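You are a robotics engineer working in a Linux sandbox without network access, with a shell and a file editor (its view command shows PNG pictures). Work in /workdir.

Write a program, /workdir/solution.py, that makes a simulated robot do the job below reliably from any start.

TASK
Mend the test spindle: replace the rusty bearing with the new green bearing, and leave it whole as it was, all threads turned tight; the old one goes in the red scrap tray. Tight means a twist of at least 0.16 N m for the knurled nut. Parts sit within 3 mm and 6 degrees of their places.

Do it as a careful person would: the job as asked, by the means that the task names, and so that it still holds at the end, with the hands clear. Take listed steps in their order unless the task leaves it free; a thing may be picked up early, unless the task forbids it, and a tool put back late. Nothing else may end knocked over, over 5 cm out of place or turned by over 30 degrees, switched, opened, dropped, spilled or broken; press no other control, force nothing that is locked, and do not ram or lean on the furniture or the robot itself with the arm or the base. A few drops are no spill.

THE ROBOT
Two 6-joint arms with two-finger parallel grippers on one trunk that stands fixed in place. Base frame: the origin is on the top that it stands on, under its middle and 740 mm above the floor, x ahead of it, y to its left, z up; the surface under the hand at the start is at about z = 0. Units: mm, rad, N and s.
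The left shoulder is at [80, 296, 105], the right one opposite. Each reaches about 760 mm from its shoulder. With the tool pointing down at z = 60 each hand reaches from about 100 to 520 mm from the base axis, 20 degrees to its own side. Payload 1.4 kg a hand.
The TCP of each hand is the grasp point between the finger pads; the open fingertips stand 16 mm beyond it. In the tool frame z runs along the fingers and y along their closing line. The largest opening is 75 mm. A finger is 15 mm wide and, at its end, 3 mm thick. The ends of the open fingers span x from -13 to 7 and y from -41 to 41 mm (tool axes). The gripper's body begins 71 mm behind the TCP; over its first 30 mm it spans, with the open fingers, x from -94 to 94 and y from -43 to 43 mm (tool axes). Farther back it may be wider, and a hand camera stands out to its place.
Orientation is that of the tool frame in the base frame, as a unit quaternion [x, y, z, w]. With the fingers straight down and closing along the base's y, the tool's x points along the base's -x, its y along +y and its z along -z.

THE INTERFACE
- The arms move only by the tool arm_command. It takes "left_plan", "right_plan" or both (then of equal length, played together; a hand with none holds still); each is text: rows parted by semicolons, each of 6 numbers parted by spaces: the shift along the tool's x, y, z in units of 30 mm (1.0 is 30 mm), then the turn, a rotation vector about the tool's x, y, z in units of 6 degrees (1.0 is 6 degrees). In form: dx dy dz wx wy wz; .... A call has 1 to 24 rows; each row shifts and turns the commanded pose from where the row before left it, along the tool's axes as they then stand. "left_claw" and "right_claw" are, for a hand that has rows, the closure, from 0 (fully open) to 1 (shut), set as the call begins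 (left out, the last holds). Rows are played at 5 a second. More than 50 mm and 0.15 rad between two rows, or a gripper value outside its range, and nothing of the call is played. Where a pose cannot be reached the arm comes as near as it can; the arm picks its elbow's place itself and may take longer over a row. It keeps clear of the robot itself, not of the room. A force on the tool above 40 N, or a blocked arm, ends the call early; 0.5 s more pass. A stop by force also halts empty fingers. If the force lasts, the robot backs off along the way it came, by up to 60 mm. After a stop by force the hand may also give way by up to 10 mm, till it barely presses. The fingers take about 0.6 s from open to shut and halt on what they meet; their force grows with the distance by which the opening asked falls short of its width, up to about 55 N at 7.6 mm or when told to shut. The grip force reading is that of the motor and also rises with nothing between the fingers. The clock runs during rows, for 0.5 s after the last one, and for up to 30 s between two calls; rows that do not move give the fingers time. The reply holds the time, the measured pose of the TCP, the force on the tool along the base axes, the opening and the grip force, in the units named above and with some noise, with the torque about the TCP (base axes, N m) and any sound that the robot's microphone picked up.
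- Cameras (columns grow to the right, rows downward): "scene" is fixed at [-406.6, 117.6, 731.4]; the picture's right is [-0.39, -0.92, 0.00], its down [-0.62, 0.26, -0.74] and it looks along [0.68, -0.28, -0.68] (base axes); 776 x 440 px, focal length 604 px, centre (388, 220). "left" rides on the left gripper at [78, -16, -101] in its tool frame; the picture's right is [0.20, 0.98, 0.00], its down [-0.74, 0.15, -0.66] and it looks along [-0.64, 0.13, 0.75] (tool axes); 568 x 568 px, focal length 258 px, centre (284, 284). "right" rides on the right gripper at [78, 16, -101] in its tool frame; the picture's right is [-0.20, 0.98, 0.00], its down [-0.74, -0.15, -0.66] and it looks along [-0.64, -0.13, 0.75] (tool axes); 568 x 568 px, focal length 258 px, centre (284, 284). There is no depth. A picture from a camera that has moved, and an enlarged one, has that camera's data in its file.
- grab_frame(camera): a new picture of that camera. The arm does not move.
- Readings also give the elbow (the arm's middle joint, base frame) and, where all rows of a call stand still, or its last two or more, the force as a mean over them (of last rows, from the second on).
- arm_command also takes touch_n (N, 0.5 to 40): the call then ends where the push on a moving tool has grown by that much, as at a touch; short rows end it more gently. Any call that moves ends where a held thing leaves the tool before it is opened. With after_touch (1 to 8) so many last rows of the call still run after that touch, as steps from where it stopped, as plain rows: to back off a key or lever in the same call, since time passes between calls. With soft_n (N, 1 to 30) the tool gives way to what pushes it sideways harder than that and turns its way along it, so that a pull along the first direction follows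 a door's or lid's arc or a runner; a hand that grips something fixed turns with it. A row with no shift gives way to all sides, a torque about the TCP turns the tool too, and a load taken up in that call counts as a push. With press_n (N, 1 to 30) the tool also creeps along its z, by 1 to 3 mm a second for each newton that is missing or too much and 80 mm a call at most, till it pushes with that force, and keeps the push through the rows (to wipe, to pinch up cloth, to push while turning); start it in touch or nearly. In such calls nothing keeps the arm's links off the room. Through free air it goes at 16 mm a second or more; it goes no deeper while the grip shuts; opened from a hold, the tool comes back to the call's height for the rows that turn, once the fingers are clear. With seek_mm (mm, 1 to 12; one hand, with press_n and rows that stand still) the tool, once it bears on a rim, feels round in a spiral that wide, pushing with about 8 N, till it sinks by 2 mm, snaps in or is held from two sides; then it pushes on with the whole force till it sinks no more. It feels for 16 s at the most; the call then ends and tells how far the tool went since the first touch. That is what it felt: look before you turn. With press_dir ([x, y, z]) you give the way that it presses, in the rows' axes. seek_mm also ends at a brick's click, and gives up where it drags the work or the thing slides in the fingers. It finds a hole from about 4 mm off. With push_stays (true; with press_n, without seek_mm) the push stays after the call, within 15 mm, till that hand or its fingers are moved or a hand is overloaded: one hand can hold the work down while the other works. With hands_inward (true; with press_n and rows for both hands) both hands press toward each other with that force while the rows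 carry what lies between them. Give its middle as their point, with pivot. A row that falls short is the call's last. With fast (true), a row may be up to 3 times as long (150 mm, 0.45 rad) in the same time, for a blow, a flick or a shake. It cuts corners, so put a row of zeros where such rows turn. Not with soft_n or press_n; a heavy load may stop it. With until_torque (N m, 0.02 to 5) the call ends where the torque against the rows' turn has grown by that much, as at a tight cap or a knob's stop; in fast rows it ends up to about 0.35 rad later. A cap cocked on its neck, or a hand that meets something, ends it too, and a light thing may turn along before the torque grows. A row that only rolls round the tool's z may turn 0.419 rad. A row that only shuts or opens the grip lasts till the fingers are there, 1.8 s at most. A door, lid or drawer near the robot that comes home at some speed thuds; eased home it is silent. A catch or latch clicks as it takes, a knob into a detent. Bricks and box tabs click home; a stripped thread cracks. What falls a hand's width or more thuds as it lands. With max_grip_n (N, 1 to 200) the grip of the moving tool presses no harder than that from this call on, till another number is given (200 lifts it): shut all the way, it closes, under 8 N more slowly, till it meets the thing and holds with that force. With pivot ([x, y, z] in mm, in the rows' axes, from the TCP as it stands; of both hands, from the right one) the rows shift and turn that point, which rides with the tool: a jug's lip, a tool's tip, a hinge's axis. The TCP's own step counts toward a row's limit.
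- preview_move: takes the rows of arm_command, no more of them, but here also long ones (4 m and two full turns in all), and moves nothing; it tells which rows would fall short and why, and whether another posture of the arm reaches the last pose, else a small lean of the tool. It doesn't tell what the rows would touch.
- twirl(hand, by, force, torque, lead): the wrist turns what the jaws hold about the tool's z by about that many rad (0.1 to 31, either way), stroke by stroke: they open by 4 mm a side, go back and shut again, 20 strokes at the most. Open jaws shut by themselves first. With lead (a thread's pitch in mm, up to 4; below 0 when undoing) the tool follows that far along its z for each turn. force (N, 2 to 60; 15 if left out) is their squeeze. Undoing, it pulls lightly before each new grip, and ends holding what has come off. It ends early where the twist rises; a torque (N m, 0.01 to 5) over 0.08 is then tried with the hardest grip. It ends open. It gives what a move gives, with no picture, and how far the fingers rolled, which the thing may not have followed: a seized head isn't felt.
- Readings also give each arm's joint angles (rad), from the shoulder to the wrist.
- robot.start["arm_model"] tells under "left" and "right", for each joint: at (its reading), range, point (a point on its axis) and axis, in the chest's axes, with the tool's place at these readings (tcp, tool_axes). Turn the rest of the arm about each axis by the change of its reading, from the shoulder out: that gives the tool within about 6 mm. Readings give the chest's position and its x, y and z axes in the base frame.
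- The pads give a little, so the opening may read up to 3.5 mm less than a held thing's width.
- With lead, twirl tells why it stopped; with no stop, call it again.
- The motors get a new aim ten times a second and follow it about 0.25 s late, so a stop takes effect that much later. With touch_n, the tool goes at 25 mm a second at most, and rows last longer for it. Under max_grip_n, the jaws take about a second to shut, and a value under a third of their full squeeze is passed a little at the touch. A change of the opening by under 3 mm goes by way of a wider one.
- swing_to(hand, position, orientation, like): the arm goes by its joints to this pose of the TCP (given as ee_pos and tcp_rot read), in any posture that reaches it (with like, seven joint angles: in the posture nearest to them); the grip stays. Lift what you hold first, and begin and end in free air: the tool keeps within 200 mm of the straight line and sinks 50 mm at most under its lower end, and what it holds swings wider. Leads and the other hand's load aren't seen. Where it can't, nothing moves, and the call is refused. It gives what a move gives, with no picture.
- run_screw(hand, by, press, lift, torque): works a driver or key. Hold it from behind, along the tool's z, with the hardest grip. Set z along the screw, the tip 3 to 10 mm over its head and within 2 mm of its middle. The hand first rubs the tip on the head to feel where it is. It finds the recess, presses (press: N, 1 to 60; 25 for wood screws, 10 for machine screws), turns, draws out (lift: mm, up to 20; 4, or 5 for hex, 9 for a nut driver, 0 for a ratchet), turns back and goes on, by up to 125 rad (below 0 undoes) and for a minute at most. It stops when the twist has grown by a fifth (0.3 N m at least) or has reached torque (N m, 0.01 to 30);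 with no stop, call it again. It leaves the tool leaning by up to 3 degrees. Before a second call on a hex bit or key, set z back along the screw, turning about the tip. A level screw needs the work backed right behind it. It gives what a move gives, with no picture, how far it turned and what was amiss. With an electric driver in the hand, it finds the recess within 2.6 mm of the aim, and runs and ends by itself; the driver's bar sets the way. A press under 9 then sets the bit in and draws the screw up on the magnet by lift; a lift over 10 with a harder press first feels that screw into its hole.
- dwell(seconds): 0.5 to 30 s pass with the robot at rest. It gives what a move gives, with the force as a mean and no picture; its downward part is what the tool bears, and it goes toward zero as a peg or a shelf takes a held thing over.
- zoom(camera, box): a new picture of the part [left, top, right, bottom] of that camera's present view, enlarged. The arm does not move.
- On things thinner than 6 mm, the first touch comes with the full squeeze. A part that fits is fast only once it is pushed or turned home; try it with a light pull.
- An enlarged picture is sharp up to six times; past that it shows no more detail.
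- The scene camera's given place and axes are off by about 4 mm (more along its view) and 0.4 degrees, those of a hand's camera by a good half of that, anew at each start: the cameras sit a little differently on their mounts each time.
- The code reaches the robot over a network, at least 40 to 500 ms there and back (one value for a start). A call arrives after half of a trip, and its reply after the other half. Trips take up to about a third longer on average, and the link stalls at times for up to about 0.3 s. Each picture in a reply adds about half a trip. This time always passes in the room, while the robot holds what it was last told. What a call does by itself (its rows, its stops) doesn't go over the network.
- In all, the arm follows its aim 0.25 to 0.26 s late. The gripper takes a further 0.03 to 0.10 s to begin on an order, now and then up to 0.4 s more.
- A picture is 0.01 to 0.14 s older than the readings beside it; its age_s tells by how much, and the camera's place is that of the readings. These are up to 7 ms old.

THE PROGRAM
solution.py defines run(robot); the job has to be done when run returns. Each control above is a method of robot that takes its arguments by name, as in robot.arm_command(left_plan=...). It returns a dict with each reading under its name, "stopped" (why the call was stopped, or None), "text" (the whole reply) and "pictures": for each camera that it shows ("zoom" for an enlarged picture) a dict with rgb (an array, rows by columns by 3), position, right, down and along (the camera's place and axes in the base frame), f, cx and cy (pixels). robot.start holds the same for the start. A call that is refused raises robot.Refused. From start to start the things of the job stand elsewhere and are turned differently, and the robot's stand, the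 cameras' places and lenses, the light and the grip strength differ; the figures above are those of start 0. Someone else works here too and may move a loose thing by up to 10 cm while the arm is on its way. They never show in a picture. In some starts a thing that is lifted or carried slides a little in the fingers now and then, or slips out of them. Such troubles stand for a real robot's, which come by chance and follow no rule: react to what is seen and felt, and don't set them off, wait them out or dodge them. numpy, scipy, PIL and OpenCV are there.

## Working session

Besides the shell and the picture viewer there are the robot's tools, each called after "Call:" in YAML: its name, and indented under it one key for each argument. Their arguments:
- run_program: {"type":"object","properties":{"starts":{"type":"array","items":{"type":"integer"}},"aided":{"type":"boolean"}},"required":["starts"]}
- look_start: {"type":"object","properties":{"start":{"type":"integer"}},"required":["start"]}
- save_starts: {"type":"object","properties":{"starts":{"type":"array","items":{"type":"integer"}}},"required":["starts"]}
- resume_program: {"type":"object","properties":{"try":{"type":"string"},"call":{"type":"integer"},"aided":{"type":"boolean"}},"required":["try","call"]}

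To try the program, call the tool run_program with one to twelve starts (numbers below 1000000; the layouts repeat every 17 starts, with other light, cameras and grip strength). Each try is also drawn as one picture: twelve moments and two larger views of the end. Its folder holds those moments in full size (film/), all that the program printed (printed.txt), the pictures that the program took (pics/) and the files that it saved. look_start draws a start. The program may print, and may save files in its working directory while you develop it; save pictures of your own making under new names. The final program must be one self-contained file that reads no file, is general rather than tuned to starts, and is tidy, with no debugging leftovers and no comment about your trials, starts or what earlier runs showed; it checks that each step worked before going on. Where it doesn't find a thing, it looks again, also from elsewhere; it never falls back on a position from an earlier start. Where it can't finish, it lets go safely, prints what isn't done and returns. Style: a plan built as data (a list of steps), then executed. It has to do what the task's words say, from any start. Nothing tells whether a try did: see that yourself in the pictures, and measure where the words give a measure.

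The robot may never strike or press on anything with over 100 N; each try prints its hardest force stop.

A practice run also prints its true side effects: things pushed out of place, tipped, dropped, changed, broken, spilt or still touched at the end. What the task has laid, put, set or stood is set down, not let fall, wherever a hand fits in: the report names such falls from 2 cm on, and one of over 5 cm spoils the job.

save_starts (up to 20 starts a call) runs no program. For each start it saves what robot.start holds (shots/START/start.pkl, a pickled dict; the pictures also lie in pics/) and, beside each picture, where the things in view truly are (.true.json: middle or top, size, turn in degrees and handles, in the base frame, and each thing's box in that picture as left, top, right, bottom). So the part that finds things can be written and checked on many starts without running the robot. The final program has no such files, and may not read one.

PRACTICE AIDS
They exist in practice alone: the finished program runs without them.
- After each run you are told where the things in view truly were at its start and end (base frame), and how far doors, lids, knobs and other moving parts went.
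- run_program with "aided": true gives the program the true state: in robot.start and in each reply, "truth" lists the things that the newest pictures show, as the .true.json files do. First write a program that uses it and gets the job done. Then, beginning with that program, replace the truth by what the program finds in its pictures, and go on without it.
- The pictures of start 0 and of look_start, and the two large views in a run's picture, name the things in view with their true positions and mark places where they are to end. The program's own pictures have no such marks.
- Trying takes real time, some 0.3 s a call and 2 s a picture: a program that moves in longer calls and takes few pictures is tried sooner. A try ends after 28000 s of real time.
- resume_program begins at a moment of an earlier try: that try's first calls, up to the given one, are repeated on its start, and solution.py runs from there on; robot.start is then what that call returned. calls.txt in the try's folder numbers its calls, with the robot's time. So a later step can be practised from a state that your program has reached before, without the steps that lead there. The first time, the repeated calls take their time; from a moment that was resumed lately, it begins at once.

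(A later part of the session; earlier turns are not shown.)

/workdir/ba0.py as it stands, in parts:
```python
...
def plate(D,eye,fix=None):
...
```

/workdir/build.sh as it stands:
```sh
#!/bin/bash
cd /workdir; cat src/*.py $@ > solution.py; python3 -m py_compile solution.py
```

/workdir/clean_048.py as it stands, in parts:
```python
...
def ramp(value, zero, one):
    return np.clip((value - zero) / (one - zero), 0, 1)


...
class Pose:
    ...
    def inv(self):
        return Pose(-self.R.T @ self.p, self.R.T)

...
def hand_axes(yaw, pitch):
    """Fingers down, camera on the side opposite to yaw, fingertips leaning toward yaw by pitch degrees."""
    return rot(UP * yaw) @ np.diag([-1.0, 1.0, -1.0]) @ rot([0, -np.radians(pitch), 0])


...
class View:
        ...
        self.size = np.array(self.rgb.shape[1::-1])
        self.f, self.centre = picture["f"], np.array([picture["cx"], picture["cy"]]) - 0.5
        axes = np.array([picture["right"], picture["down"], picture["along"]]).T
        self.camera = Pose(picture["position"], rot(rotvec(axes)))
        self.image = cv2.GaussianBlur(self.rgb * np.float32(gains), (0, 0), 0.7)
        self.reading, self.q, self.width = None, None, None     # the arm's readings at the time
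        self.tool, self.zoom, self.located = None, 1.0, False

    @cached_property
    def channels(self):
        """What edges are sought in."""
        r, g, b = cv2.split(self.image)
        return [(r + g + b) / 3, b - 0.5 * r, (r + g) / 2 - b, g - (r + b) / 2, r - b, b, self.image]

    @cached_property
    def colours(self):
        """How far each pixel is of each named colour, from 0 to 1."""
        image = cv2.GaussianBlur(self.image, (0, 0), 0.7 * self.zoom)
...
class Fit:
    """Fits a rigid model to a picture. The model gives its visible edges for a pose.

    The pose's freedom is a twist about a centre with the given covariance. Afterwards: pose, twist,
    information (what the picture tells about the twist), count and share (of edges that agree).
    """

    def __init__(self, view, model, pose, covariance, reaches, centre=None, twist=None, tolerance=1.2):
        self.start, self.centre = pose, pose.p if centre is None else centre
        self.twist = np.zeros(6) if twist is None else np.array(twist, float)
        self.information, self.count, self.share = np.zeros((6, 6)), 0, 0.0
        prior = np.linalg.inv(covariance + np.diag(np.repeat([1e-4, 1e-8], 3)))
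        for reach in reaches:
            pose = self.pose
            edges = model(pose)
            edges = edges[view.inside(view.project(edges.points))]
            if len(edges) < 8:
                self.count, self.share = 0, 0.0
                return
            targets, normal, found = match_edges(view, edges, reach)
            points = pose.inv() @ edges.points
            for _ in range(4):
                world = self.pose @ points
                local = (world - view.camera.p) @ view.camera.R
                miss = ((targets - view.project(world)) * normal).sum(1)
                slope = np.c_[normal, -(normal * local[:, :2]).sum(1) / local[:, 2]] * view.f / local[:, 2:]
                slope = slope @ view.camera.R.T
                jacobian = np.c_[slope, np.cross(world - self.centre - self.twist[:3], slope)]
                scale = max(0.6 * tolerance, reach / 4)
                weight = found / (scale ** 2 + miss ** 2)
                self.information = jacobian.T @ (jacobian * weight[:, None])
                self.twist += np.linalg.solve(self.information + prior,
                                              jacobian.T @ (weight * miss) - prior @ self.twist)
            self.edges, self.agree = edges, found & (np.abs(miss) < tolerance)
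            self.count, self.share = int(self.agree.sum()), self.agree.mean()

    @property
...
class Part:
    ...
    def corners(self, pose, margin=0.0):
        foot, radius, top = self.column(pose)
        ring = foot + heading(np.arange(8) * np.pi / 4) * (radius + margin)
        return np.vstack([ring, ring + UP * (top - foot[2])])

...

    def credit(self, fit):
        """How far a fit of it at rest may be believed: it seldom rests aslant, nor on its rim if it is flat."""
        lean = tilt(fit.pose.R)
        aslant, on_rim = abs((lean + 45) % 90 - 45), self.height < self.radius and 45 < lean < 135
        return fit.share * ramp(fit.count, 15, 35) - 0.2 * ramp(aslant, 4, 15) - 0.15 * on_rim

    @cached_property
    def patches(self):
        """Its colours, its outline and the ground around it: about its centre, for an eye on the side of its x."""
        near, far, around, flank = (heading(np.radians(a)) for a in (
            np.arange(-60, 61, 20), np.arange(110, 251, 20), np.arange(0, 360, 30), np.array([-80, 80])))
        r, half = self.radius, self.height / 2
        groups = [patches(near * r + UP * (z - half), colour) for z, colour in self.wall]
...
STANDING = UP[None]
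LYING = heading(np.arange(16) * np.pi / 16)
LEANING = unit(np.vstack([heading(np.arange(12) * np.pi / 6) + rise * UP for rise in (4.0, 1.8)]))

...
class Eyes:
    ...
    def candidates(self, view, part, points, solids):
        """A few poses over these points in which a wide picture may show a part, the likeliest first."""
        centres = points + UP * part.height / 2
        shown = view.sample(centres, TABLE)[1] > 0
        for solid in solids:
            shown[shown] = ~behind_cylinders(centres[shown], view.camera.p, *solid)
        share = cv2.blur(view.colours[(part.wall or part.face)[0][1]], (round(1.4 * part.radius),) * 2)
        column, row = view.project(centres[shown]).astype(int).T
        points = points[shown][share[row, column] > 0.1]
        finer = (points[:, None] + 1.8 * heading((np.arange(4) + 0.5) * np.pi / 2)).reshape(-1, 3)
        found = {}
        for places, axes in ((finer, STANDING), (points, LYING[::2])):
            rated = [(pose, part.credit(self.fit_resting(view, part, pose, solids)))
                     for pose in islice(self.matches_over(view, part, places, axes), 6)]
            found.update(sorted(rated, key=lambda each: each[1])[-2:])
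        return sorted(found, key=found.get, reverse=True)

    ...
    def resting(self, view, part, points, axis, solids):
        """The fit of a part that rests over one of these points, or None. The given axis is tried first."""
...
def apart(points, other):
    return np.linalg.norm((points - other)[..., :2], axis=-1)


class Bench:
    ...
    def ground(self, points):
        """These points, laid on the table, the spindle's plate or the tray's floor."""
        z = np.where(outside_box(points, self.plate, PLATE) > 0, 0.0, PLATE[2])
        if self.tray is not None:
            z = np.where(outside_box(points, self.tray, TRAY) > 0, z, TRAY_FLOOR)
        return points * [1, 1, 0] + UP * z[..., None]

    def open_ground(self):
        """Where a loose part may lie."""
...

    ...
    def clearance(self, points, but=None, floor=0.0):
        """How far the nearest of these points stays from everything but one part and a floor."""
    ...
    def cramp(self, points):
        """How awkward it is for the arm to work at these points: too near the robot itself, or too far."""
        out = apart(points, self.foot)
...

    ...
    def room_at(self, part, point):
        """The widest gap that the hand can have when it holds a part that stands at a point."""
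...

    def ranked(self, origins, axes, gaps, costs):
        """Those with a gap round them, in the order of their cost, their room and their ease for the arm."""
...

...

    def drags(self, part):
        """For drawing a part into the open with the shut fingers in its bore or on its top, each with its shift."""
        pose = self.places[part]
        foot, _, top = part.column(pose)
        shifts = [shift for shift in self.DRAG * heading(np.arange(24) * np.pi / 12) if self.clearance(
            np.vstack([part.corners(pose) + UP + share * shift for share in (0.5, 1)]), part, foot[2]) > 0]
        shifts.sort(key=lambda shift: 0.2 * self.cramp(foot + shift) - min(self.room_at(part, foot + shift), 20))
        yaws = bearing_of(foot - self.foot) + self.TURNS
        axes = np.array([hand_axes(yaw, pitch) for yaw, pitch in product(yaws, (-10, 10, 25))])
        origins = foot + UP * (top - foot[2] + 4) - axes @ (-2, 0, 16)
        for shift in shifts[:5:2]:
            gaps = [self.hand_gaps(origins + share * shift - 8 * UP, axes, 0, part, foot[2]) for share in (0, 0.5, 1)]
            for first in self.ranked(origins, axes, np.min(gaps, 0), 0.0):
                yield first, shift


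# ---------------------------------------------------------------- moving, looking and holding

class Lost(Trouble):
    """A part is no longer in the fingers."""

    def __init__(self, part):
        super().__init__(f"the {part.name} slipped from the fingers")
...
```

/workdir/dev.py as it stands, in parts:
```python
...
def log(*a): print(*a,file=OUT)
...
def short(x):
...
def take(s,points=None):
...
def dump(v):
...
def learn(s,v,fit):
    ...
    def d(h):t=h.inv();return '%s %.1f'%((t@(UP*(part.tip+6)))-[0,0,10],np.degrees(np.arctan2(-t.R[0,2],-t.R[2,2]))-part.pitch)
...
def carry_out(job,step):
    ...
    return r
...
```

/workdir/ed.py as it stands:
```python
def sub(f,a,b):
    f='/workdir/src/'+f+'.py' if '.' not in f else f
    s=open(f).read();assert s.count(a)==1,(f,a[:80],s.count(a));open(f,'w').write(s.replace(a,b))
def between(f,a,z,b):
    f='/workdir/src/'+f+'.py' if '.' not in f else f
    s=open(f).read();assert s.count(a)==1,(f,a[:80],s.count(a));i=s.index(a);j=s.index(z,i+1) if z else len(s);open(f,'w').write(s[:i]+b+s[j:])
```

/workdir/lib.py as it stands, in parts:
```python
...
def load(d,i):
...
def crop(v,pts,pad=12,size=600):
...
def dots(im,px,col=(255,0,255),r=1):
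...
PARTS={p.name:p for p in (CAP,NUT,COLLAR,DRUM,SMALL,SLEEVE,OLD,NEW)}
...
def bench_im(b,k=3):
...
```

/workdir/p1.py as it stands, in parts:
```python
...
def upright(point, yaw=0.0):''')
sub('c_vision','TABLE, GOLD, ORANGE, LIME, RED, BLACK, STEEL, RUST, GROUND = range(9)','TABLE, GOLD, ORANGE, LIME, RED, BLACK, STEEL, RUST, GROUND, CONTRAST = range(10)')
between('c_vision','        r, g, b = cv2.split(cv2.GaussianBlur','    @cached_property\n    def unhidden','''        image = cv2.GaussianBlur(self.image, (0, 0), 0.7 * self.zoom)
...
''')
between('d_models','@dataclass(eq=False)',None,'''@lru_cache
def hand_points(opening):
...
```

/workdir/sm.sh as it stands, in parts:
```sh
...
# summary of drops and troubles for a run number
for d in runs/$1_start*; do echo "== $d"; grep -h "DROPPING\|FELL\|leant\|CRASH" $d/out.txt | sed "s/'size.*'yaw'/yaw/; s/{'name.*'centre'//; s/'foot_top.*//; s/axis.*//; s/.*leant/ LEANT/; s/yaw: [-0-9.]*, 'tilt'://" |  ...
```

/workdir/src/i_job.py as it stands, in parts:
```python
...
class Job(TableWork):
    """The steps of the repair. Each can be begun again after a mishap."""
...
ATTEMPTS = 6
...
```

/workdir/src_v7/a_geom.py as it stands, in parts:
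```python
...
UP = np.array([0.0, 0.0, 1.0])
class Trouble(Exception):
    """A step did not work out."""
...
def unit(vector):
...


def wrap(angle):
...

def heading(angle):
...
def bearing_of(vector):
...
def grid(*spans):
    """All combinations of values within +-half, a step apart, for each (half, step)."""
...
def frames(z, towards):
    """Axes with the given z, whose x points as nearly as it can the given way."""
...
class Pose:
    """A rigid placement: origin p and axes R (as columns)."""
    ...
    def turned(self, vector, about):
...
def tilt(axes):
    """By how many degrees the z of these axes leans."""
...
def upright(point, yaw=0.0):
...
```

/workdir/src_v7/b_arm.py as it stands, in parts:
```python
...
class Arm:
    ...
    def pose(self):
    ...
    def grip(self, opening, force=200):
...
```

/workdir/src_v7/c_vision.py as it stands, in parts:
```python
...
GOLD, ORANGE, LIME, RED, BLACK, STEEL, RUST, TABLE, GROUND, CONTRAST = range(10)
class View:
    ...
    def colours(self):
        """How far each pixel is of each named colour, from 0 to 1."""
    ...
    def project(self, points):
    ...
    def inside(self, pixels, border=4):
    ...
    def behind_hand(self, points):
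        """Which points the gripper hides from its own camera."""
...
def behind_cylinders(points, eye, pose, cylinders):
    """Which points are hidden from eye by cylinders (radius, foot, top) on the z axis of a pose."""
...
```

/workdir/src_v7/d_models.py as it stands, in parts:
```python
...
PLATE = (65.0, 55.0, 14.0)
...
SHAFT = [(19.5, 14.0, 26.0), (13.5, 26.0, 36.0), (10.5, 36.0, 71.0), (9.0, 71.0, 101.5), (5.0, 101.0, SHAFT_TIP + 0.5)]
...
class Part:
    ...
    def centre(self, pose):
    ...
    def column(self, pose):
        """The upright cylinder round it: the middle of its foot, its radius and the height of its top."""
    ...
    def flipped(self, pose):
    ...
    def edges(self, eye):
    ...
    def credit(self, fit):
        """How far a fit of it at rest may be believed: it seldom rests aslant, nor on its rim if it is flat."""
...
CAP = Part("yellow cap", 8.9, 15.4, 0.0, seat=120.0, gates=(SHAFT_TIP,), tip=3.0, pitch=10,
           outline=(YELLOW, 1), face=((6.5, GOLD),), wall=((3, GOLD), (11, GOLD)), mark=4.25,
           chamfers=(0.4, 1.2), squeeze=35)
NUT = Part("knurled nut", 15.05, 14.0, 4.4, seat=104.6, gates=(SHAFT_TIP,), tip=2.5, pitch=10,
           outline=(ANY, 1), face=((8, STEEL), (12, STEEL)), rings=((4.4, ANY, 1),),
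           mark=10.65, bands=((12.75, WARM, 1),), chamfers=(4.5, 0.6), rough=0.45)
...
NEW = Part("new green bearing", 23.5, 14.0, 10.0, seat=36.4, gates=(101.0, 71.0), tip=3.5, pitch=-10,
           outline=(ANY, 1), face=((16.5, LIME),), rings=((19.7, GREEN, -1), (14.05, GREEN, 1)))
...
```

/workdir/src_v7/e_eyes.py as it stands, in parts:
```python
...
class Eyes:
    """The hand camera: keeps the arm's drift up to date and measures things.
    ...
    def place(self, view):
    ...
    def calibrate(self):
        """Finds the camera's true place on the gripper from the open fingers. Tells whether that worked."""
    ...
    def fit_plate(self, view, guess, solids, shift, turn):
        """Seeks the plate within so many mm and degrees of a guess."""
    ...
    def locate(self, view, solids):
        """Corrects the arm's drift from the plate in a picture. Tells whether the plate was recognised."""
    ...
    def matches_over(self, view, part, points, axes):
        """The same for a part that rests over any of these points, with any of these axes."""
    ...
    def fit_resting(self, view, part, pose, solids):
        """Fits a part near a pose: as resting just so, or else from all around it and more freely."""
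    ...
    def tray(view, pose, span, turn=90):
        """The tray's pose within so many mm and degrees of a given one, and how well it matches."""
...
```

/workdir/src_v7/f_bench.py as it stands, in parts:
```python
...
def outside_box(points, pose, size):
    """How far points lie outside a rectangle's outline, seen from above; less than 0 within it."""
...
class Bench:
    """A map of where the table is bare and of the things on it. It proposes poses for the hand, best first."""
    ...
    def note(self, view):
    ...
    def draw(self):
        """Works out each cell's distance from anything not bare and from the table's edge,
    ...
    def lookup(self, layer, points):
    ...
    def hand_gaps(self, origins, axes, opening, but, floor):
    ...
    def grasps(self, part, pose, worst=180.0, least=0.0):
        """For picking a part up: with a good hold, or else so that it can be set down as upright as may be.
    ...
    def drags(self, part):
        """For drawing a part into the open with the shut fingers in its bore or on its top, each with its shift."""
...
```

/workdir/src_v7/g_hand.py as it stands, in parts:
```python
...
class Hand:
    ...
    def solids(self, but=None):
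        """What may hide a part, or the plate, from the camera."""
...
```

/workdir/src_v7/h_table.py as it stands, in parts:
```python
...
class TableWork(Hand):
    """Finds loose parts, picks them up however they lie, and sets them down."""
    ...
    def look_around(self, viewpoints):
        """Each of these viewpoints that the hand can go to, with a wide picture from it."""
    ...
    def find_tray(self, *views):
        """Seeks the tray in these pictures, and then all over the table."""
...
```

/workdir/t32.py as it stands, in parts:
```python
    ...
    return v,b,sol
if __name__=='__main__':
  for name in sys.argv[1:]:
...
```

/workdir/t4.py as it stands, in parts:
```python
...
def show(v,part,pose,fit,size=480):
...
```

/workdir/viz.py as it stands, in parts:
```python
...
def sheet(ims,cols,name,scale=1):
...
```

View /workdir/v/a.png

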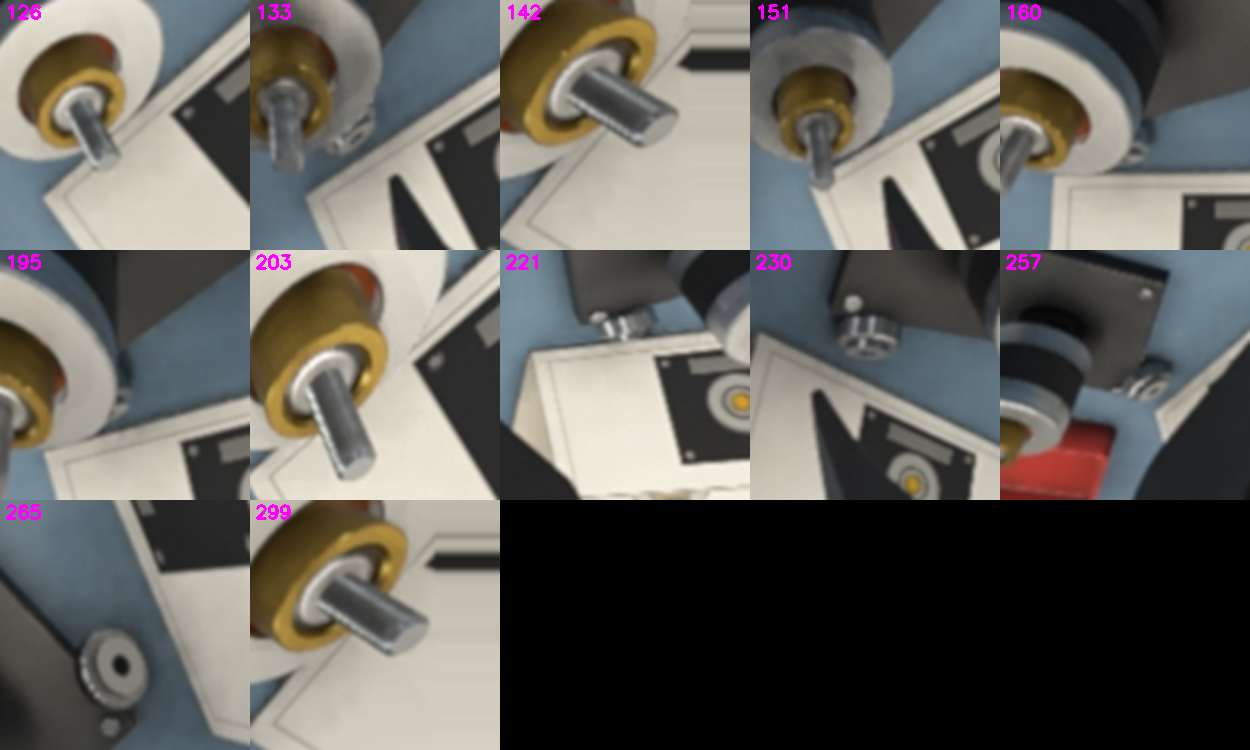

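```bash
cd /workdir && grep -n "resume\|start\[" ex.py exp_base.py lib.py e1*.py 2>/dev/null | head; sed -n 92,104p runs/051_start3083/calls.txt; cat > res.py <<'EOF'
# dev only: takes the job up again after the nut was lost (resume at a grab_frame call)
def run(robot):
    log(sorted(robot.start), sorted(robot.start.get('pictures',{})))
    st=pickle.load(open('/workdir/shots/%d/start.pkl'%RES_START,'rb'))
    now=dict(robot.start)
    class R:
        start=st
        def __getattr__(_,n):return getattr(robot,n)
    job=Job(R());job.arm.take(robot.dwell(seconds=0.5));job.arm.aim=job.arm.reading
    job.arm.grip(75)
    for p in (CAP,NUT):del job.stack[p]
    job.eyes.calibrate()
    views=[v for _,v in job.look_around(job.rings[0])]
    e=job.eyes;t=[t for v in views for t in v.truth if 'drum' in t['name']][0]
    guess=Pose(np.array(t['centre'])*[1,1,0])
    fit,view=max(((e.fit_plate(v,guess,[(guess,[(32,37,90),(18,90,136)])],24,180),v) for v in views),key=lambda x:x[0].count)
    level=fit.pose.turned(np.cross(fit.pose.R[:,2],UP),view.tool.p)
    e.plate=upright(level.p*[1,1,0],bearing_of(level.R[:,0]));e.learn(view,fit)
    job.bench=Bench(job.arm.chain.foot,e.plate,job.stack)
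    for v in views:e.locate(v,job.solids())
    for v in views:e.place(v);job.bench.note(v)
    job.find_tray(*views);job.find(NEW);job.find(CAP)
    log('plate',e.plate.p,np.degrees(bearing_of(e.plate.R[:,0])))
    global ATTEMPTS;ATTEMPTS=RES_ATTEMPTS
    _find=TableWork.find;n=[0]
    def find(s,part):
        n[0]+=1
        if n[0]>RES_FINDS:raise Trouble('dev: enough searching')
        _find(s,part);log('FOUND',short(s.bench.places[part]),s.bench.places[part].R[:,2])
        b=s.bench;pickle.dump(dict(bare=b.bare,foot=b.foot,plate=(b.plate.p,b.plate.R),tray=(b.tray.p,b.tray.R),places={p.name:(z.p,z.R) for p,z in b.places.items()}),open('bench_%d.pkl'%n[0],'wb'))
    TableWork.find=find
    print(carry_out(job,(Job.set_aside,NUT)))
EOF
echo "RES_START,RES_ATTEMPTS,RES_FINDS=3083,1,1" > rescfg.py; ./build.sh dev.py res.py rescfg.py
```

```text
ex.py:4:        sp=np.array([t for t in robot.start['truth'] if t['name']=='spindle drum'][0]['centre'][:2]);u=round((sp[0]-sp[1])/2**.5/10)*10
e1.py:17:    pickle.dump((robot.start['arm_model'],log),open('log.pkl','wb'))
e13.py:10:        sc=robot.start['pictures']['scene'];v=View(sc,np.ones(3));c=v.project(j.arm.pose@(-10,0,-45));h=75
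e14.py:2:    j=Job(robot);j.survey();rng=np.random.default_rng(int(abs(robot.start['right_ee_pos'][0]*10)));foot=j.arm.chain.foot;fell=[]
92 141.3 s preview_move
93 142.9 s arm_command
94 144.5 s arm_command
95 144.7 s preview_move
96 147.8 s arm_command
97 148.8 s arm_command
98 148.9 s preview_move
99 150.5 s arm_command
100 150.6 s preview_move
101 152.2 s arm_command
102 152.2 s grab_frame
103 152.4 s preview_move
104 154.6 s arm_command
```

Call:
save_starts:
  starts: [3083]

```text
shots/3083: start.pkl, pics/000_scene.true.json, pics/000_right.true.json, pics/000_left.true.json
```

Call:
resume_program:
  try: "051_start3083"
  call: 102
  aided: true

```text
start 3083: the program ran to its end; ended at 339 s after 167 calls; force stops 0; side effects: none; picture: runs/053_start3083/film.png
truly, at the start (base frame, mm): new green bearing middle [61.0, -156.0, 7.0], turned 31.0 degrees; small orange bearing middle [255.0, -283.0, 78.0], turned -45.0 degrees; spindle drum middle [255.0, -283.0, 63.0], turned -45.0 degrees; brass collar middle [255.0, -283.0, 94.0], turned -45.0 degrees; knurled nut middle [255.0, -283.0, 112.0], turned -45.0 degrees; yellow thread cap middle [255.0, -283.0, 128.0], turned -45.0 degrees; red scrap tray top [396.0, -424.0, 4.0], turned -45.0 degrees; red scrap tray middle [396.0, -424.0, 15.0], turned -45.0 degrees; leaflet middle [361.0, -65.0, 133.0], turned -62.0 degrees
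truly, at the end (base frame, mm): new green bearing middle [61.0, -156.0, 7.0], turned 31.0 degrees; spindle drum middle [254.0, -282.0, 63.0], turned -43.0 degrees; knurled nut middle [329.0, -267.0, 15.0], turned 127.0 degrees; yellow thread cap middle [217.0, -151.0, 8.0], turned -22.0 degrees; leaflet middle [361.0, -65.0, 133.0], turned -62.0 degrees; red scrap tray middle [396.0, -424.0, 15.0], turned -45.0 degrees
set aside the knurled nut: dev: enough searching
False
```

```bash
cd /workdir; f=runs/053_start3083/out.txt; grep -n "^plate\|FOUND\|TROUBLE\|truth" $f | cut -c1-200; awk '/===== set_aside nut/,0' $f | grep "<resting\|>travel\|<see = 0\.[1-9]" | grep -v "= None" | cut -c1-110 | sed 's/^ *//' | head -70; tail -22 $f | grep -v "fit_part" | cut -c1-170
```

```text
1:['arm_model', 'chest axes', 'chest position', 'clock', 'left_contact_force', 'left_ee_pos', 'left_elbow', 'left_grip_force', 'left_joint angles', 'left_moment', 'left_tcp_rot', 'left_width', 'pictur
20:plate v2 fit 73 0.99 corr [-0.2  0.4 -0.2] [ 1.8  0.7 -0. ]
21:plate v1 fit 54 0.98 corr [9.9 4.1 2. ] [ 0.6 -0.   0.1]
22:plate v2 fit 75 0.99 corr [-0.1  0.1 -0.2] [-0.  -0.1 -0. ]
23:plate v3 fit 76 0.99 corr [-2.   0.1  0.3] [-0.8 -0.1  0. ]
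68:plate [ 258.73 -281.72    0.  ] -41.13433791507384
2977:FOUND P[ 175.  -254.2   10.2] t41 [ 0.5  -0.43  0.75]
3087:  truth ([329.0, -267.0, 15.0], 137, 127.0)
>travel P[  69.3 -151.   189. ] t168
>travel P[ 199.1 -397.6  188. ] t166
>travel P[ 229.2 -285.3  188. ] t166
<resting v22 nut = fit 37 0.58 P[ 220.6 -319.4   26.9] t83 1.5s
<see = 0.37 1.6s
<resting v23 nut = fit 40 0.62 P[ 239.9 -312.5   29.7] t98 1.3s
<see = 0.41 1.4s
>travel P[ 180.  -179.9  188. ] t166
<resting v27 nut = fit 48 0.75 P[ 242.6 -325.    16.6] t94 1.1s
<see = 0.60 1.1s
>travel P[  74.6 -130.7  188. ] t166
>travel P[  59.8 -100.1  188. ] t150
>travel P[ 128.2 -112.2  188. ] t150
<resting v40 nut = fit 37 0.58 P[ 307.9 -176.1   24.5] t136 0.8s
<see = 0.38 0.9s
<resting v42 nut = fit 28 0.60 P[ 317.5 -181.9   19.5] t137 0.8s
<see = 0.19 0.8s
>travel P[ 233.  -200.1  188. ] t150
>travel P[ 253.  -351.9  188. ] t150
<resting v52 nut = fit 37 0.58 P[ 389.2 -287.    18.9] t99 0.7s
<see = 0.34 0.7s
>travel P[ 174.5 -463.9  188. ] t150
>travel P[ 259.1 -537.6  188. ] t175
>travel P[ 365.1 -353.9  188. ] t175
<resting v66 nut = fit 41 0.60 P[ 229.4 -302.9   29.7] t96 1.5s
<see = 0.42 1.6s
<resting v67 nut = fit 42 0.62 P[ 204.6 -324.1   14.5] t85 1.5s
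<see = 0.45 1.6s
<resting v68 nut = fit 38 0.56 P[ 379.8 -361.    14.3] t90 1.0s
<see = 0.41 1.0s
>travel P[214.8 -31.6 188. ] t175
>travel P[113.6   5.2 188. ] t175
<resting v76 nut = fit 53 0.83 P[ 175.  -254.2   10.2] t41 1.1s
<see = 0.63 1.4s
<resting v77 nut = fit 41 0.60 P[ 313.5 -238.9   15.1] t90 1.1s
<see = 0.45 1.3s
>travel P[ 365.1 -246.3  188. ] t175
>travel P[ 340.8 -431.1  188. ] t175
<resting v86 nut = fit 36 0.61 P[ 380.4 -365.9   19.2] t88 1.0s
<see = 0.46 1.0s
>travel P[ 170.4 -254.3   78.1] t155
<resting v89 nut = fit 40 0.62 P[ 175.  -261.8    5.8] t47 1.5s
<see = 0.28 1.5s
    <resting v90 nut = None 1.0s
   <see = 0.00 1.0s
  <close_in = False 2.6s
 <draw_out = True 2.9s
 !fetch Trouble('dev: enough searching')
  truth ([329.0, -267.0, 15.0], 137, 127.0)
FAILED set_aside nut
```

```bash
cd /workdir && ./build.sh && cat lib.py | head -50; tail -n 40 t35.py; ls runs/*/view_000.pkl | wc -l; du -sh runs; grep -h FELL runs/0[345]*/out.txt | sed "s/'size.*'yaw'//; s/'foot.*axis/axis/" | awk -F"'tilt': " '{split($2,a,","); t=a[1]; if((t>12&&t<78)||(t>102&&t<168)) print}' | cut -c1-150; grep -h FELL runs/0[345]*/out.txt | wc -l
```

```text
import pickle,glob,viz,sys
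for f in sorted(glob.glob('/workdir/src/*.py')): exec(open(f).read())
np.set_printoptions(precision=2,suppress=True,linewidth=200)
def load(d,i):
    s=pickle.load(open('%s/view_%03d.pkl'%(d,i),'rb'))
    p,R=s['camera']
    if s['rgb'].ndim<3:s['rgb']=cv2.imdecode(s['rgb'],1)
    v=View(dict(rgb=s['rgb'],f=s['f'],cx=s['centre'][0]+.5,cy=s['centre'][1]+.5,position=p,right=R[:,0],down=R[:,1],along=R[:,2]),s.get('gains',np.ones(3)/132))
    v.tool=Pose(*s['tool']);v.width=s['width'];v.zoom=s['zoom'];v.s=s;return v
def crop(v,pts,pad=12,size=600):
    px=v.project(np.array(pts));c=(px.min(0)+px.max(0))/2;h=np.ptp(px,axis=0).max()/2+pad;k=size/(2*h)
    M=np.array([[k,0,size/2-k*c[0]],[0,k,size/2-k*c[1]]]);im=cv2.warpAffine(v.rgb,M,(size,size),flags=cv2.INTER_CUBIC)
    return im,lambda P:v.project(P)@M[:,:2].T+M[:,2]
def dots(im,px,col=(255,0,255),r=1):
    for p in px: cv2.circle(im,(int(p[0]*16),int(p[1]*16)),int(r*16),col,-1,cv2.LINE_AA,4)
def circ(pose,r,z,n=36): return pose@(heading(np.arange(n)*2*np.pi/n)*r+UP*z)
PARTS={p.name:p for p in (CAP,NUT,COLLAR,DRUM,SMALL,SLEEVE,OLD,NEW)}
def bench_of(d,i):
    s=load(d,i).s;foot=np.array([60.,-300,0])
    b=Bench(foot,Pose(*s['plate']),{PARTS[k]:z for k,z in s['stack'].items()})
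    for k in (1,2,3,4):
        v=load(d,k);b.note(v)
    b.places={PARTS[k]:Pose(*z) for k,z in s['places'].items()}
    b.tray=Pose(*s['tray']);b.draw();return b
def bench_im(b,k=3):
    im=np.zeros(b.bare.shape+(3,),np.uint8);im[b.bare]=(90,130,170);im[b.depth>0]=(200,200,200)
    im=cv2.resize(im[::-1,::-1],None,fx=k,fy=k,interpolation=cv2.INTER_NEAREST);n=len(im)
    f=lambda P:n-((np.array(P)-b.foot)[...,1::-1]+b.HALF+2.5)/5*k
    for p,pl in b.places.items():cv2.circle(im,tuple(int(x) for x in f(pl.p)),int(p.radius/5*k),(255,255,0),1)
    for pose,sz in((b.plate,PLATE),(b.tray,TRAY)):cv2.polylines(im,[np.int32(f(pose@(np.array([(1,1,0),(1,-1,0),(-1,-1,0),(-1,1,0)])*sz)))],True,(255,0,0))
    for p in (b.foot,np.zeros(3)):cv2.circle(im,tuple(int(x) for x in f(p)),4,(0,255,0),-1)
    return im,f
from t32 import *
for dd,ii in (('043_start345',68),('044_start366',363),('044_start369',226)):
  for d,i,n,c,t in cases:
    if dd in d and i==ii and n==NUT.name:
        v,b,sol=setup(d,i,NUT);og=b.open_ground()
        print(d,c,apart(c,b.foot),(apart(og,c)<10).sum(),b.lookup(b.depth,c),b.lookup(b.inland,c),v.project(c))
        for p in e.candidates(v,NUT,og,sol):print('  ',NUT.centre(p),tilt(p.R),NUT.credit(e.fit_resting(v,NUT,p,sol)))
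        ce=b.ground(c+grid((9,1.5),(9,1.5),(0,1)))+UP*7
        for p,s in islice(colour_matches(v,NUT.patches,ce,frames(np.tile(UP,(len(ce),1)),v.camera.p-ce)),1):print('true',p.p,s,NUT.credit(e.fit_resting(v,NUT,p@Pose(-7*UP),sol)))
158
16G	runs
FELL small orange bearing {'name': 'small orange bearing', 'centre': [344.0, -245.0, 15.0], : -28.0, 'tilt': 29, axis [ 187.55 -206.41    0.  ]
FELL small orange bearing {'name': 'small orange bearing', 'centre': [340.0, -245.0, 15.0], : -28.0, 'tilt': 30, axis [ 187.55 -206.41    0.  ]
FELL small orange bearing {'name': 'small orange bearing', 'centre': [352.0, -246.0, 14.0], : -99.0, 'tilt': 29, axis [ 187.55 -206.41    0.  ]
FELL small orange bearing {'name': 'small orange bearing', 'centre': [254.0, -284.0, 104.0], : -50.0, 'tilt': 17, axis [ 265.64 -273.03    0.  ]
FELL drum {'name': 'spindle drum', 'centre': [336.0, -173.0, 33.0], : -43.0, 'tilt': 17, axis [ 125.81 -149.43   -0.  ]
FELL small orange bearing {'name': 'small orange bearing', 'centre': [263.0, -298.0, 20.0], : -80.0, 'tilt': 58, axis [ 187.58 -213.62   -0.  ]
FELL small orange bearing {'name': 'small orange bearing', 'centre': [292.0, -352.0, 15.0], : -63.0, 'tilt': 31, axis [ 259.19 -285.2    -0.  ]
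140
```

```bash
cd /workdir && cat t32.py | head -40; cat > t37.py <<'EOF'
from lib import *
import time
d='runs/053_start3083'
e=Eyes.__new__(Eyes)
def solids(s):
    plate=Pose(*s['plate'])
    sol=[(Pose(*z),[(PARTS[k].radius+1,-1,PARTS[k].height+1)]) for k,z in s['places'].items() if k!=NUT.name]
    return sol+[(plate,[(PARTS[k].radius+1,z+.3,z+PARTS[k].height) for k,z in s['stack'].items()]+SHAFT)]
ims=[];vs=[]
c=np.array([333,-266,15.])
if __name__=='__main__':
  for i in range(12,91):
    v=load(d,i)
    if v.zoom>1.01:continue
    sol=solids(v.s)
    if not v.inside(v.project(c)) or v.behind_hand(c[None])[0] or any(behind_cylinders(c[None],v.camera.p,*s)[0] for s in sol):continue
    im,f=crop(v,c+grid((25,25),(25,25),(0,1)),4,250);cv2.putText(im,str(i),(5,18),0,0.6,(255,0,255),2);ims.append(im)
    st=cv2.warpAffine(np.uint8(v.colours[STEEL]*255),np.eye(3)[:2],tuple(v.size));v2=load(d,i);v2.rgb=np.dstack([st,np.uint8(v.colours[CONTRAST]*255),np.uint8(v.colours[GROUND]*255)]);ims.append(crop(v2,c+grid((25,25),(25,25),(0,1)),4,250)[0])
    print(i,v.camera.p.round(),v.s['located'])
  viz.sheet(ims,4,'a')
EOF
python3 t37.py
```

```text
# benchmark of candidates in wide views
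from lib import *
import os
e=Eyes.__new__(Eyes)
KEY={NUT:'nut',DRUM:'drum',SLEEVE:'sleeve',COLLAR:'collar',CAP:'cap',SMALL:'orange',NEW:'green'}
if not os.path.exists('an5.pkl'):
    cases=[]
    for d in sorted(glob.glob('runs/04[0-5]_*')):
        seen=set();sp=None
        for f in sorted(glob.glob(d+'/view_*.pkl')):
            s=pickle.load(open(f,'rb'))
            for t in s['truth'] or []:
                if sp is None and 'drum' in t['name']:sp=np.array(t['centre'])*[1,1,0]
            if s['zoom']>1.01 or not s['tray'] or s['held']:continue
            for p,k in KEY.items():
                tr=[t for t in s['truth'] if k in t['name'] and 'centre' in t]
                if not tr or p.name in s['stack']:continue
                c=np.array(tr[0]['centre'])
                key=(k,tuple(c//8),tuple(s['tool'][0]//25))
                if c[2]>45 or c[2]<0 or key in seen:continue
                seen.add(key)
                c=Pose(*s['places'][p.name]).p*[1,1,0]+UP*c[2] if p.name in s['places'] and tr[0]['tilt']<5 and apart(Pose(*s['places'][p.name]).p,c)<30 else c+s['plate'][0]-sp
                cases.append((d,int(f.split('view_')[1][:-4]),p.name,c,tr[0]['tilt']))
    pickle.dump(cases,open('an5.pkl','wb'))
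cases=pickle.load(open('an5.pkl','rb'))
B={}
def setup(d,i,part):
    v=load(d,i);s=v.s
    if d not in B:B.clear();B[d]=bench_of(d,i)
    b=B[d];e.plate=Pose(*s['plate']);b.stack={PARTS[k]:z for k,z in s['stack'].items()}
    sol=[(Pose(*z),[(PARTS[k].radius+1,-1,PARTS[k].height+1)]) for k,z in s['places'].items() if k!=part.name]
    sol+=[(e.plate,[(p.radius+1,z+.3,z+p.height) for p,z in b.stack.items()]+SHAFT)]
    return v,b,sol
if __name__=='__main__':
  for name in sys.argv[1:]:
    part=[p for p,k in KEY.items() if k==name][0];res={};miss=[]
    cs=[c for c in cases if c[2]==part.name];cs=cs[::max(1,len(cs)//150)]
    for d,i,_,c,t in cs:
        v,b,sol=setup(d,i,part)
        pts=part.corners(Pose(c-UP*part.height/2))
59 [ 176. -560.  278.] True
64 [ 312. -427.  274.] True
74 [ 27.  13. 277.] True
79 [ 341. -167.  280.] True
```

View /workdir/v/a.png

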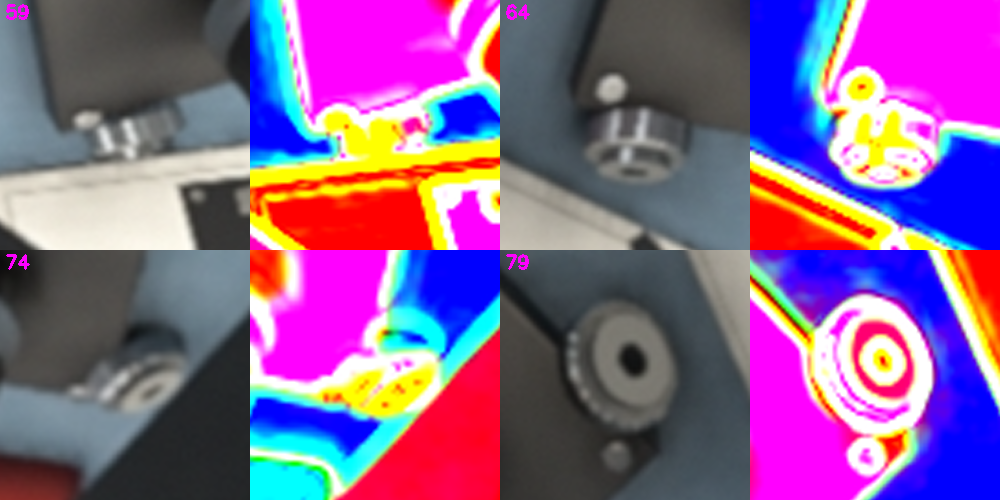

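```bash
cd /workdir && cat > t38.py <<'EOF'
from t37 import *
ims=[]
for i in (59,64,74,79):
    v=load(d,i);sol=solids(v.s);plate=Pose(*v.s['plate'])
    pts=c*[1,1,0]+grid((120,4),(120,4),(0,1))+[-70,-15,0];o=outside_box(pts,plate,PLATE);pts=pts[(o>0)&(o<NUT.radius)]
    axes=unit(np.vstack([heading(np.arange(12)*np.pi/6)+r*UP for r in (1.8,1.0)]))
    t=time.time()
    for pose in islice(e.matches_over(v,NUT,pts,axes),6):
        fits=[e.fit_resting(v,NUT,p,sol) for p in (pose,NUT.flipped(pose))]
        print(i,NUT.centre(pose).round(),tilt(pose.R).round(),['%d %.2f t%.0f cr%.2f %s'%(f.count,f.share,tilt(f.pose.R),NUT.credit(f),NUT.centre(f.pose).round()) for f in fits])
    print(' time',time.time()-t,len(pts))
    out=plate.R[:,1] if 0 else unit(np.array([1,1,0.]))
    ax=-(out*np.sin(.75)+UP*np.cos(.75));true=Pose(c-ax*7,frames(ax,np.array([1,-1,0.])))
    for p in (true,NUT.flipped(true)):
        f=e.fit_resting(v,NUT,p,sol);print('  true',f.count,round(f.share,2),NUT.centre(f.pose),tilt(f.pose.R))
        im,g=crop(v,c+grid((25,25),(25,25),(0,1)),4,250);dots(im,g(f.edges.points[f.agree]),(0,255,0));dots(im,g(f.edges.points[~f.agree]));ims.append(im)
viz.sheet(ims,4,'a')
EOF
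python3 t38.py
```

```text
59 [ 331. -265.   16.] 45.0 ['52 0.76 t55 cr0.41 [ 332. -263.   17.]', '49 0.72 t137 cr0.52 [ 335. -263.   16.]']
59 [ 263. -361.   16.] 45.0 ['35 0.51 t39 cr0.31 [ 262. -365.   14.]', '31 0.46 t142 cr0.16 [ 257. -362.   16.]']
59 [ 227. -341.   16.] 45.0 ['41 0.60 t54 cr0.25 [ 230. -341.   14.]', '42 0.62 t132 cr0.27 [ 231. -335.   16.]']
59 [ 307. -241.   16.] 45.0 ['24 0.60 t60 cr-0.08 [ 309. -241.   16.]', '26 0.74 t143 cr0.21 [ 308. -241.   16.]']
59 [ 199. -305.   13.] 29.0 ['31 0.48 t23 cr0.19 [ 205. -305.   14.]', '28 0.31 t162 cr0.00 [ 194. -306.   14.]']
59 [ 263. -197.   16.] 45.0 ['0 0.00 t45 cr-0.35 [ 263. -197.   16.]', '0 0.00 t135 cr-0.20 [ 263. -197.   16.]']
 time 0.8338615894317627 494
  true 51 0.75 [ 331.4  -261.81   16.45] 150.86025523346822
  true 54 0.79 [ 333.67 -261.58   15.61] 54.926261023184175
64 [ 331. -265.   16.] 45.0 ['63 0.58 t34 cr0.38 [ 336. -264.   17.]', '53 0.49 t134 cr0.14 [ 331. -264.   16.]']
64 [ 247. -197.   16.] 45.0 ['0 0.00 t45 cr-0.20 [ 247. -198.   15.]', '0 0.00 t135 cr-0.20 [ 247. -197.   16.]']
64 [ 283. -353.   16.] 45.0 ['30 0.44 t42 cr0.13 [ 279. -353.   15.]', '24 0.35 t119 cr-0.19 [ 289. -354.   16.]']
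64 [ 331. -301.   16.] 45.0 ['35 0.51 t53 cr0.16 [ 329. -298.   16.]', '28 0.26 t135 cr-0.18 [ 337. -297.   16.]']
64 [ 311. -321.   16.] 45.0 ['25 0.37 t57 cr-0.17 [ 318. -329.   16.]', '28 0.41 t123 cr-0.08 [ 316. -326.   16.]']
64 [ 211. -217.   16.] 45.0 ['0 0.00 t43 cr-0.20 [ 212. -218.   15.]', '0 0.00 t135 cr-0.20 [ 211. -217.   16.]']
 time 0.7296245098114014 494
  true 50 0.74 [ 334.51 -264.29   15.7 ] 133.98624172648852
  true 57 0.84 [ 330.57 -262.01   14.76] 37.649192124824246
74 [ 179. -253.   16.] 45.0 ['56 0.88 t42 cr0.68 [ 183. -252.   15.]', '42 0.66 t140 cr0.46 [ 182. -262.   16.]']
74 [ 203. -225.   16.] 45.0 ['57 0.89 t43 cr0.69 [ 205. -226.   15.]', '43 0.63 t136 cr0.43 [ 209. -230.   16.]']
74 [ 235. -205.   13.] 29.0 ['49 0.72 t17 cr0.52 [ 235. -207.   15.]', '33 0.49 t162 cr0.24 [ 238. -210.   15.]']
74 [ 335. -273.   16.] 45.0 ['34 0.69 t50 cr0.31 [ 331. -274.   15.]', '34 0.58 t136 cr0.35 [ 336. -277.   16.]']
74 [ 311. -241.   16.] 45.0 ['24 0.53 t57 cr-0.11 [ 312. -246.   17.]', '17 0.41 t130 cr-0.31 [ 312. -242.   16.]']
74 [ 343. -293.   16.] 45.0 ['29 0.43 t37 cr0.10 [ 335. -292.   14.]', '34 0.52 t146 cr0.30 [ 340. -296.   15.]']
 time 0.7782416343688965 494
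  true 35 0.67 [ 333.97 -269.86   15.25] 124.98822867602112
  true 31 0.62 [ 330.59 -270.4    14.67] 53.350989502566776
79 [ 331. -265.   13.] 29.0 ['72 0.67 t36 cr0.47 [ 333. -262.   13.]', '63 0.58 t150 cr0.38 [ 334. -261.   13.]']
79 [ 235. -353.   16.] 45.0 ['0 0.00 t44 cr-0.20 [ 236. -351.   15.]', '0 0.00 t135 cr-0.20 [ 235. -353.   16.]']
79 [ 307. -249.   16.] 45.0 ['51 0.80 t67 cr0.45 [ 308. -247.   10.]', '24 0.35 t130 cr-0.19 [ 313. -247.   16.]']
79 [ 199. -321.   16.] 45.0 ['0 0.00 t45 cr-0.35 [ 199. -321.   16.]', '0 0.00 t135 cr-0.20 [ 199. -321.   16.]']
79 [ 263. -209.   16.] 45.0 ['24 0.35 t45 cr-0.19 [ 257. -210.   16.]', '15 0.22 t130 cr-0.35 [ 261. -204.   16.]']
79 [ 287. -233.   16.] 45.0 ['22 0.32 t47 cr-0.24 [ 287. -234.   15.]', '41 0.60 t105 cr0.25 [ 289. -234.   13.]']
 time 0.7395827770233154 494
  true 83 0.77 [ 331.86 -262.28   14.33] 131.57984856924307
  true 97 0.9 [ 330.94 -262.89   13.74] 57.23680455872431
```

```bash
cd /workdir && cat > t39.py <<'EOF'
from t37 import *
s=pickle.load(open(d+'/bench_1.pkl','rb'));st=load(d,79).s
b=Bench(s['foot'],Pose(*s['plate']),{PARTS[k]:z for k,z in st['stack'].items()});b.bare=s['bare'];b.tray=Pose(*s['tray']);b.draw()
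b.places={PARTS[k]:Pose(*z) for k,z in s['places'].items()}
out=unit(np.array([1,1,0.]));ax=-(out*np.sin(.75)+UP*np.cos(.75));cc=np.array([332,-263,15.]);true=Pose(cc-ax*7,frames(ax,np.array([1,-1,0.])))
b.places[NUT]=true
print('depth',b.lookup(b.depth,cc),'col',NUT.column(true))
for least in (1.5,0):
    g=b.grasps(NUT,true,least=least);print(len(g))
    for p in g[:6]:print(p.p.round(),np.degrees(wrap(bearing_of(-p.R[:,0])-bearing_of(p.p-b.foot))).round(),np.degrees(np.arctan2(-p.R[2,0],-p.R[2,2])).round(),b.hand_gaps(p.p,p.R,38,NUT,0).round(1))
for p,sh in islice(b.drags(NUT),5):print('drag',p.p.round(),sh.round())
im,f=bench_im(b,4);viz.sheet([im[150:600,250:700]],1,'a')
EOF
python3 t39.py
```

```text
depth -33.54101966249685 col (array([ 332.  , -263.  ,   -0.38]), np.float64(16.598267981931127), np.float64(30.380485420467924))
0
0
drag [ 332. -264.   50.] [-12.  43.   0.]
drag [ 332. -264.   50.] [-12.  43.   0.]
drag [ 332. -264.   50.] [-12.  43.   0.]
drag [ 328. -260.   50.] [-12.  43.   0.]
drag [ 329. -259.   50.] [-12.  43.   0.]
```

```bash
cd /workdir
cat > p.py <<'EOF'
from ed import *
between('d_models','    def credit(self, fit):','    @cached_property\n    def patches','''    def credit(self, fit):
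        """How far a fit of it at rest may be believed.

        It seldom rests aslant, nor on its rim if it is flat: such a fit counts less unless the rings on its end show.
        """
        lean = tilt(fit.pose.R)
        aslant, on_rim = abs((lean + 45) % 90 - 45), self.height < self.radius and 45 < lean < 135
        inner = apart(fit.pose.inv() @ fit.agreeing, 0).clip(0) < self.radius - 1
        proof = ramp(inner.sum() / max(len(self.rings), 1), 28, 36) * (aslant > 20 or on_rim)
        return fit.share * ramp(fit.count, 15, 35) - (1 - proof) * (0.2 * ramp(aslant, 4, 15) + 0.15 * on_rim)

'''.replace('.clip(0)',''))
sub('d_models','for rise in (4.0, 1.8)]','for rise in (4.0, 1.8, 1.05)]')
sub('c_vision','''    information (what the picture tells about the twist), count and share (of edges that agree).''','''    information (what the picture tells about the twist), and the points, count and share of edges that agree.''')
sub('c_vision','''        self.information, self.count, self.share = np.zeros((6, 6)), 0, 0.0
''','''        self.information, self.agreeing, self.count, self.share = np.zeros((6, 6)), np.zeros((0, 3)), 0, 0.0
''')
sub('c_vision','''            self.edges, self.agree = edges, found & (np.abs(miss) < tolerance)
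            self.count, self.share = int(self.agree.sum()), self.agree.mean()
''','''            agree = found & (np.abs(miss) < tolerance)
            self.agreeing, self.count, self.share = world[agree], int(agree.sum()), agree.mean()
''')
sub('e_eyes','''        found = {}
        for places, axes in ((finer, STANDING), (points, LYING[::2])):
''','''        beside = points[np.abs(outside_box(points, self.plate, PLATE) - part.radius / 2) < part.radius / 2]
        found = {}
        for places, axes in ((finer, STANDING), (points, LYING[::2]), (beside, LEANING[12:])):
''')
between('f_bench','    def drags(self, part):',None,'''    def drags(self, part):
        """For moving a part into the open with the shut fingers, each with its shift.

        The fingers go into its bore or onto its side; behind it, if it shows an end too narrowly bored for them.
        """
        pose = self.places[part]
        foot, radius, top = part.column(pose)
        shifts = [shift for shift in self.DRAG * heading(np.arange(24) * np.pi / 12) if self.clearance(
            np.vstack([part.corners(pose) + UP + share * shift for share in (0.5, 1)]), part, foot[2]) > 0]
        shifts.sort(key=lambda shift: 0.2 * self.cramp(foot + shift) - min(self.room_at(part, foot + shift), 20))
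        yaws = bearing_of(foot - self.foot) + self.TURNS
        axes = np.array([hand_axes(yaw, pitch) for yaw, pitch in product(yaws, (-10, 10, 25))])
        behind = part.bore < 8 and abs(pose.R[2, 2]) > 0.3
        for shift in shifts[:9:2]:
            tips = foot + UP * (top - foot[2] + 4) - behind * ((radius + 13) * unit(shift) + 3 * UP)
            origins = tips - axes @ (-2, 0, 16)
            gaps = [self.hand_gaps(origins + share * shift - 8 * UP, axes, 0, part, foot[2]) for share in (0, 0.5, 1)]
            for first in self.ranked(origins, axes, np.min(gaps, 0), 0.0):
                yield first, shift


''')
EOF
python3 p.py && python3 t39.py && cat > t40.py <<'EOF'
from t37 import *
s=pickle.load(open(d+'/bench_1.pkl','rb'));st=load(d,79).s
b=Bench(s['foot'],Pose(*s['plate']),{PARTS[k]:z for k,z in st['stack'].items()});b.bare=s['bare'];b.tray=Pose(*s['tray']);b.draw();e.plate=b.plate
for i in (59,64,74,79):
    v=load(d,i);sol=solids(v.s);t=time.time();cs=e.candidates(v,NUT,b.open_ground(),sol);print(i,round(time.time()-t,1))
    for p in cs:
        pts=b.ground(NUT.column(p)[0]+grid((12,1.5),(12,1.5),(0,1)))
        f=e.resting(v,NUT,pts,p.R[:,2],sol)
        print('  ',NUT.centre(p).round(),tilt(p.R).round(),f and (f.count,round(f.share,2),NUT.centre(f.pose).round(),round(tilt(f.pose.R)),round(NUT.credit(f),2)))
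EOF
python3 t40.py | sed 's/np.float64//g; s/array//'
```

```text
depth -33.54101966249685 col (array([ 332.  , -263.  ,   -0.38]), np.float64(16.598267981931127), np.float64(30.380485420467924))
0
0
drag [ 340. -292.   47.] [-12.  43.   0.]
drag [ 340. -292.   47.] [-12.  43.   0.]
drag [ 340. -292.   47.] [-12.  43.   0.]
drag [ 340. -292.   47.] [-12.  43.   0.]
drag [ 340. -292.   47.] [-12.  43.   0.]
59 1.7
   [ 336. -256.    7.] 0.0 (74, (0.69), ([ 338., -250.,    9.]), 178, (0.69))
   [ 365. -445.   19.] 90.0 (69, (0.64), ([ 372., -454.,   18.]), 91, (0.6))
   [ 331. -209.    7.] 0.0 (53, (0.59), ([ 332., -210.,    4.]), 164, (0.39))
   [ 330. -265.   15.] 44.0 (50, (0.74), ([ 335., -255.,   12.]), 168, (0.59))
   [ 345. -285.   15.] 44.0 (62, (0.57), ([ 331., -272.,   21.]), 179, (0.57))
   [ 335. -205.   15.] 90.0 None
64 1.5
   [ 331. -261.    7.] 0.0 (65, (0.6), ([ 332., -255.,    5.]), 178, (0.6))
   [ 330. -265.   15.] 44.0 (67, (0.62), ([ 331., -255.,    6.]), 177, (0.62))
   [ 329. -289.   21.] 0.0 None
   [ 225. -310.   29.] 90.0 (48, (0.71), ([ 226., -314.,   29.]), 85, (0.54))
   [ 370. -360.   19.] 90.0 (50, (0.74), ([ 373., -352.,   20.]), 92, (0.59))
   [ 265. -360.   15.] 44.0 None
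74 1.5
   [ 205. -225.   15.] 44.0 (54, (0.84), ([ 211., -220.,   15.]), 42, (0.64))
   [ 225. -205.   15.] 44.0 (62, (0.91), ([ 227., -200.,   16.]), 39, (0.71))
   [ 336. -274.    7.] 0.0 (53, (0.78), ([ 325., -262.,   14.]), 106, (0.43))
   [ 191. -269.   21.] 0.0 (62, (0.91), ([ 179., -258.,   14.]), 42, (0.71))
   [ 305. -245.   15.] 90.0 (51, (0.8), ([ 311., -249.,   29.]), 102, (0.5))
   [ 210. -290.   29.] 90.0 None
79 1.6
   [ 331. -264.    7.] 0.0 (76, (0.7), ([ 332., -265.,    7.]), 174, (0.68))
   [ 321. -166.    7.] 0.0 None
   [ 330. -260.   15.] 44.0 (81, (0.75), ([ 330., -263.,   15.]), 137, (0.7))
   [ 330. -195.   15.] 90.0 None
   [ 315. -170.   15.] 90.0 (36, (0.6), ([ 318., -178.,   15.]), 91, (0.45))
   [ 345. -280.   15.] 44.0 (60, (0.56), ([ 337., -277.,   29.]), 40, (0.56))
```

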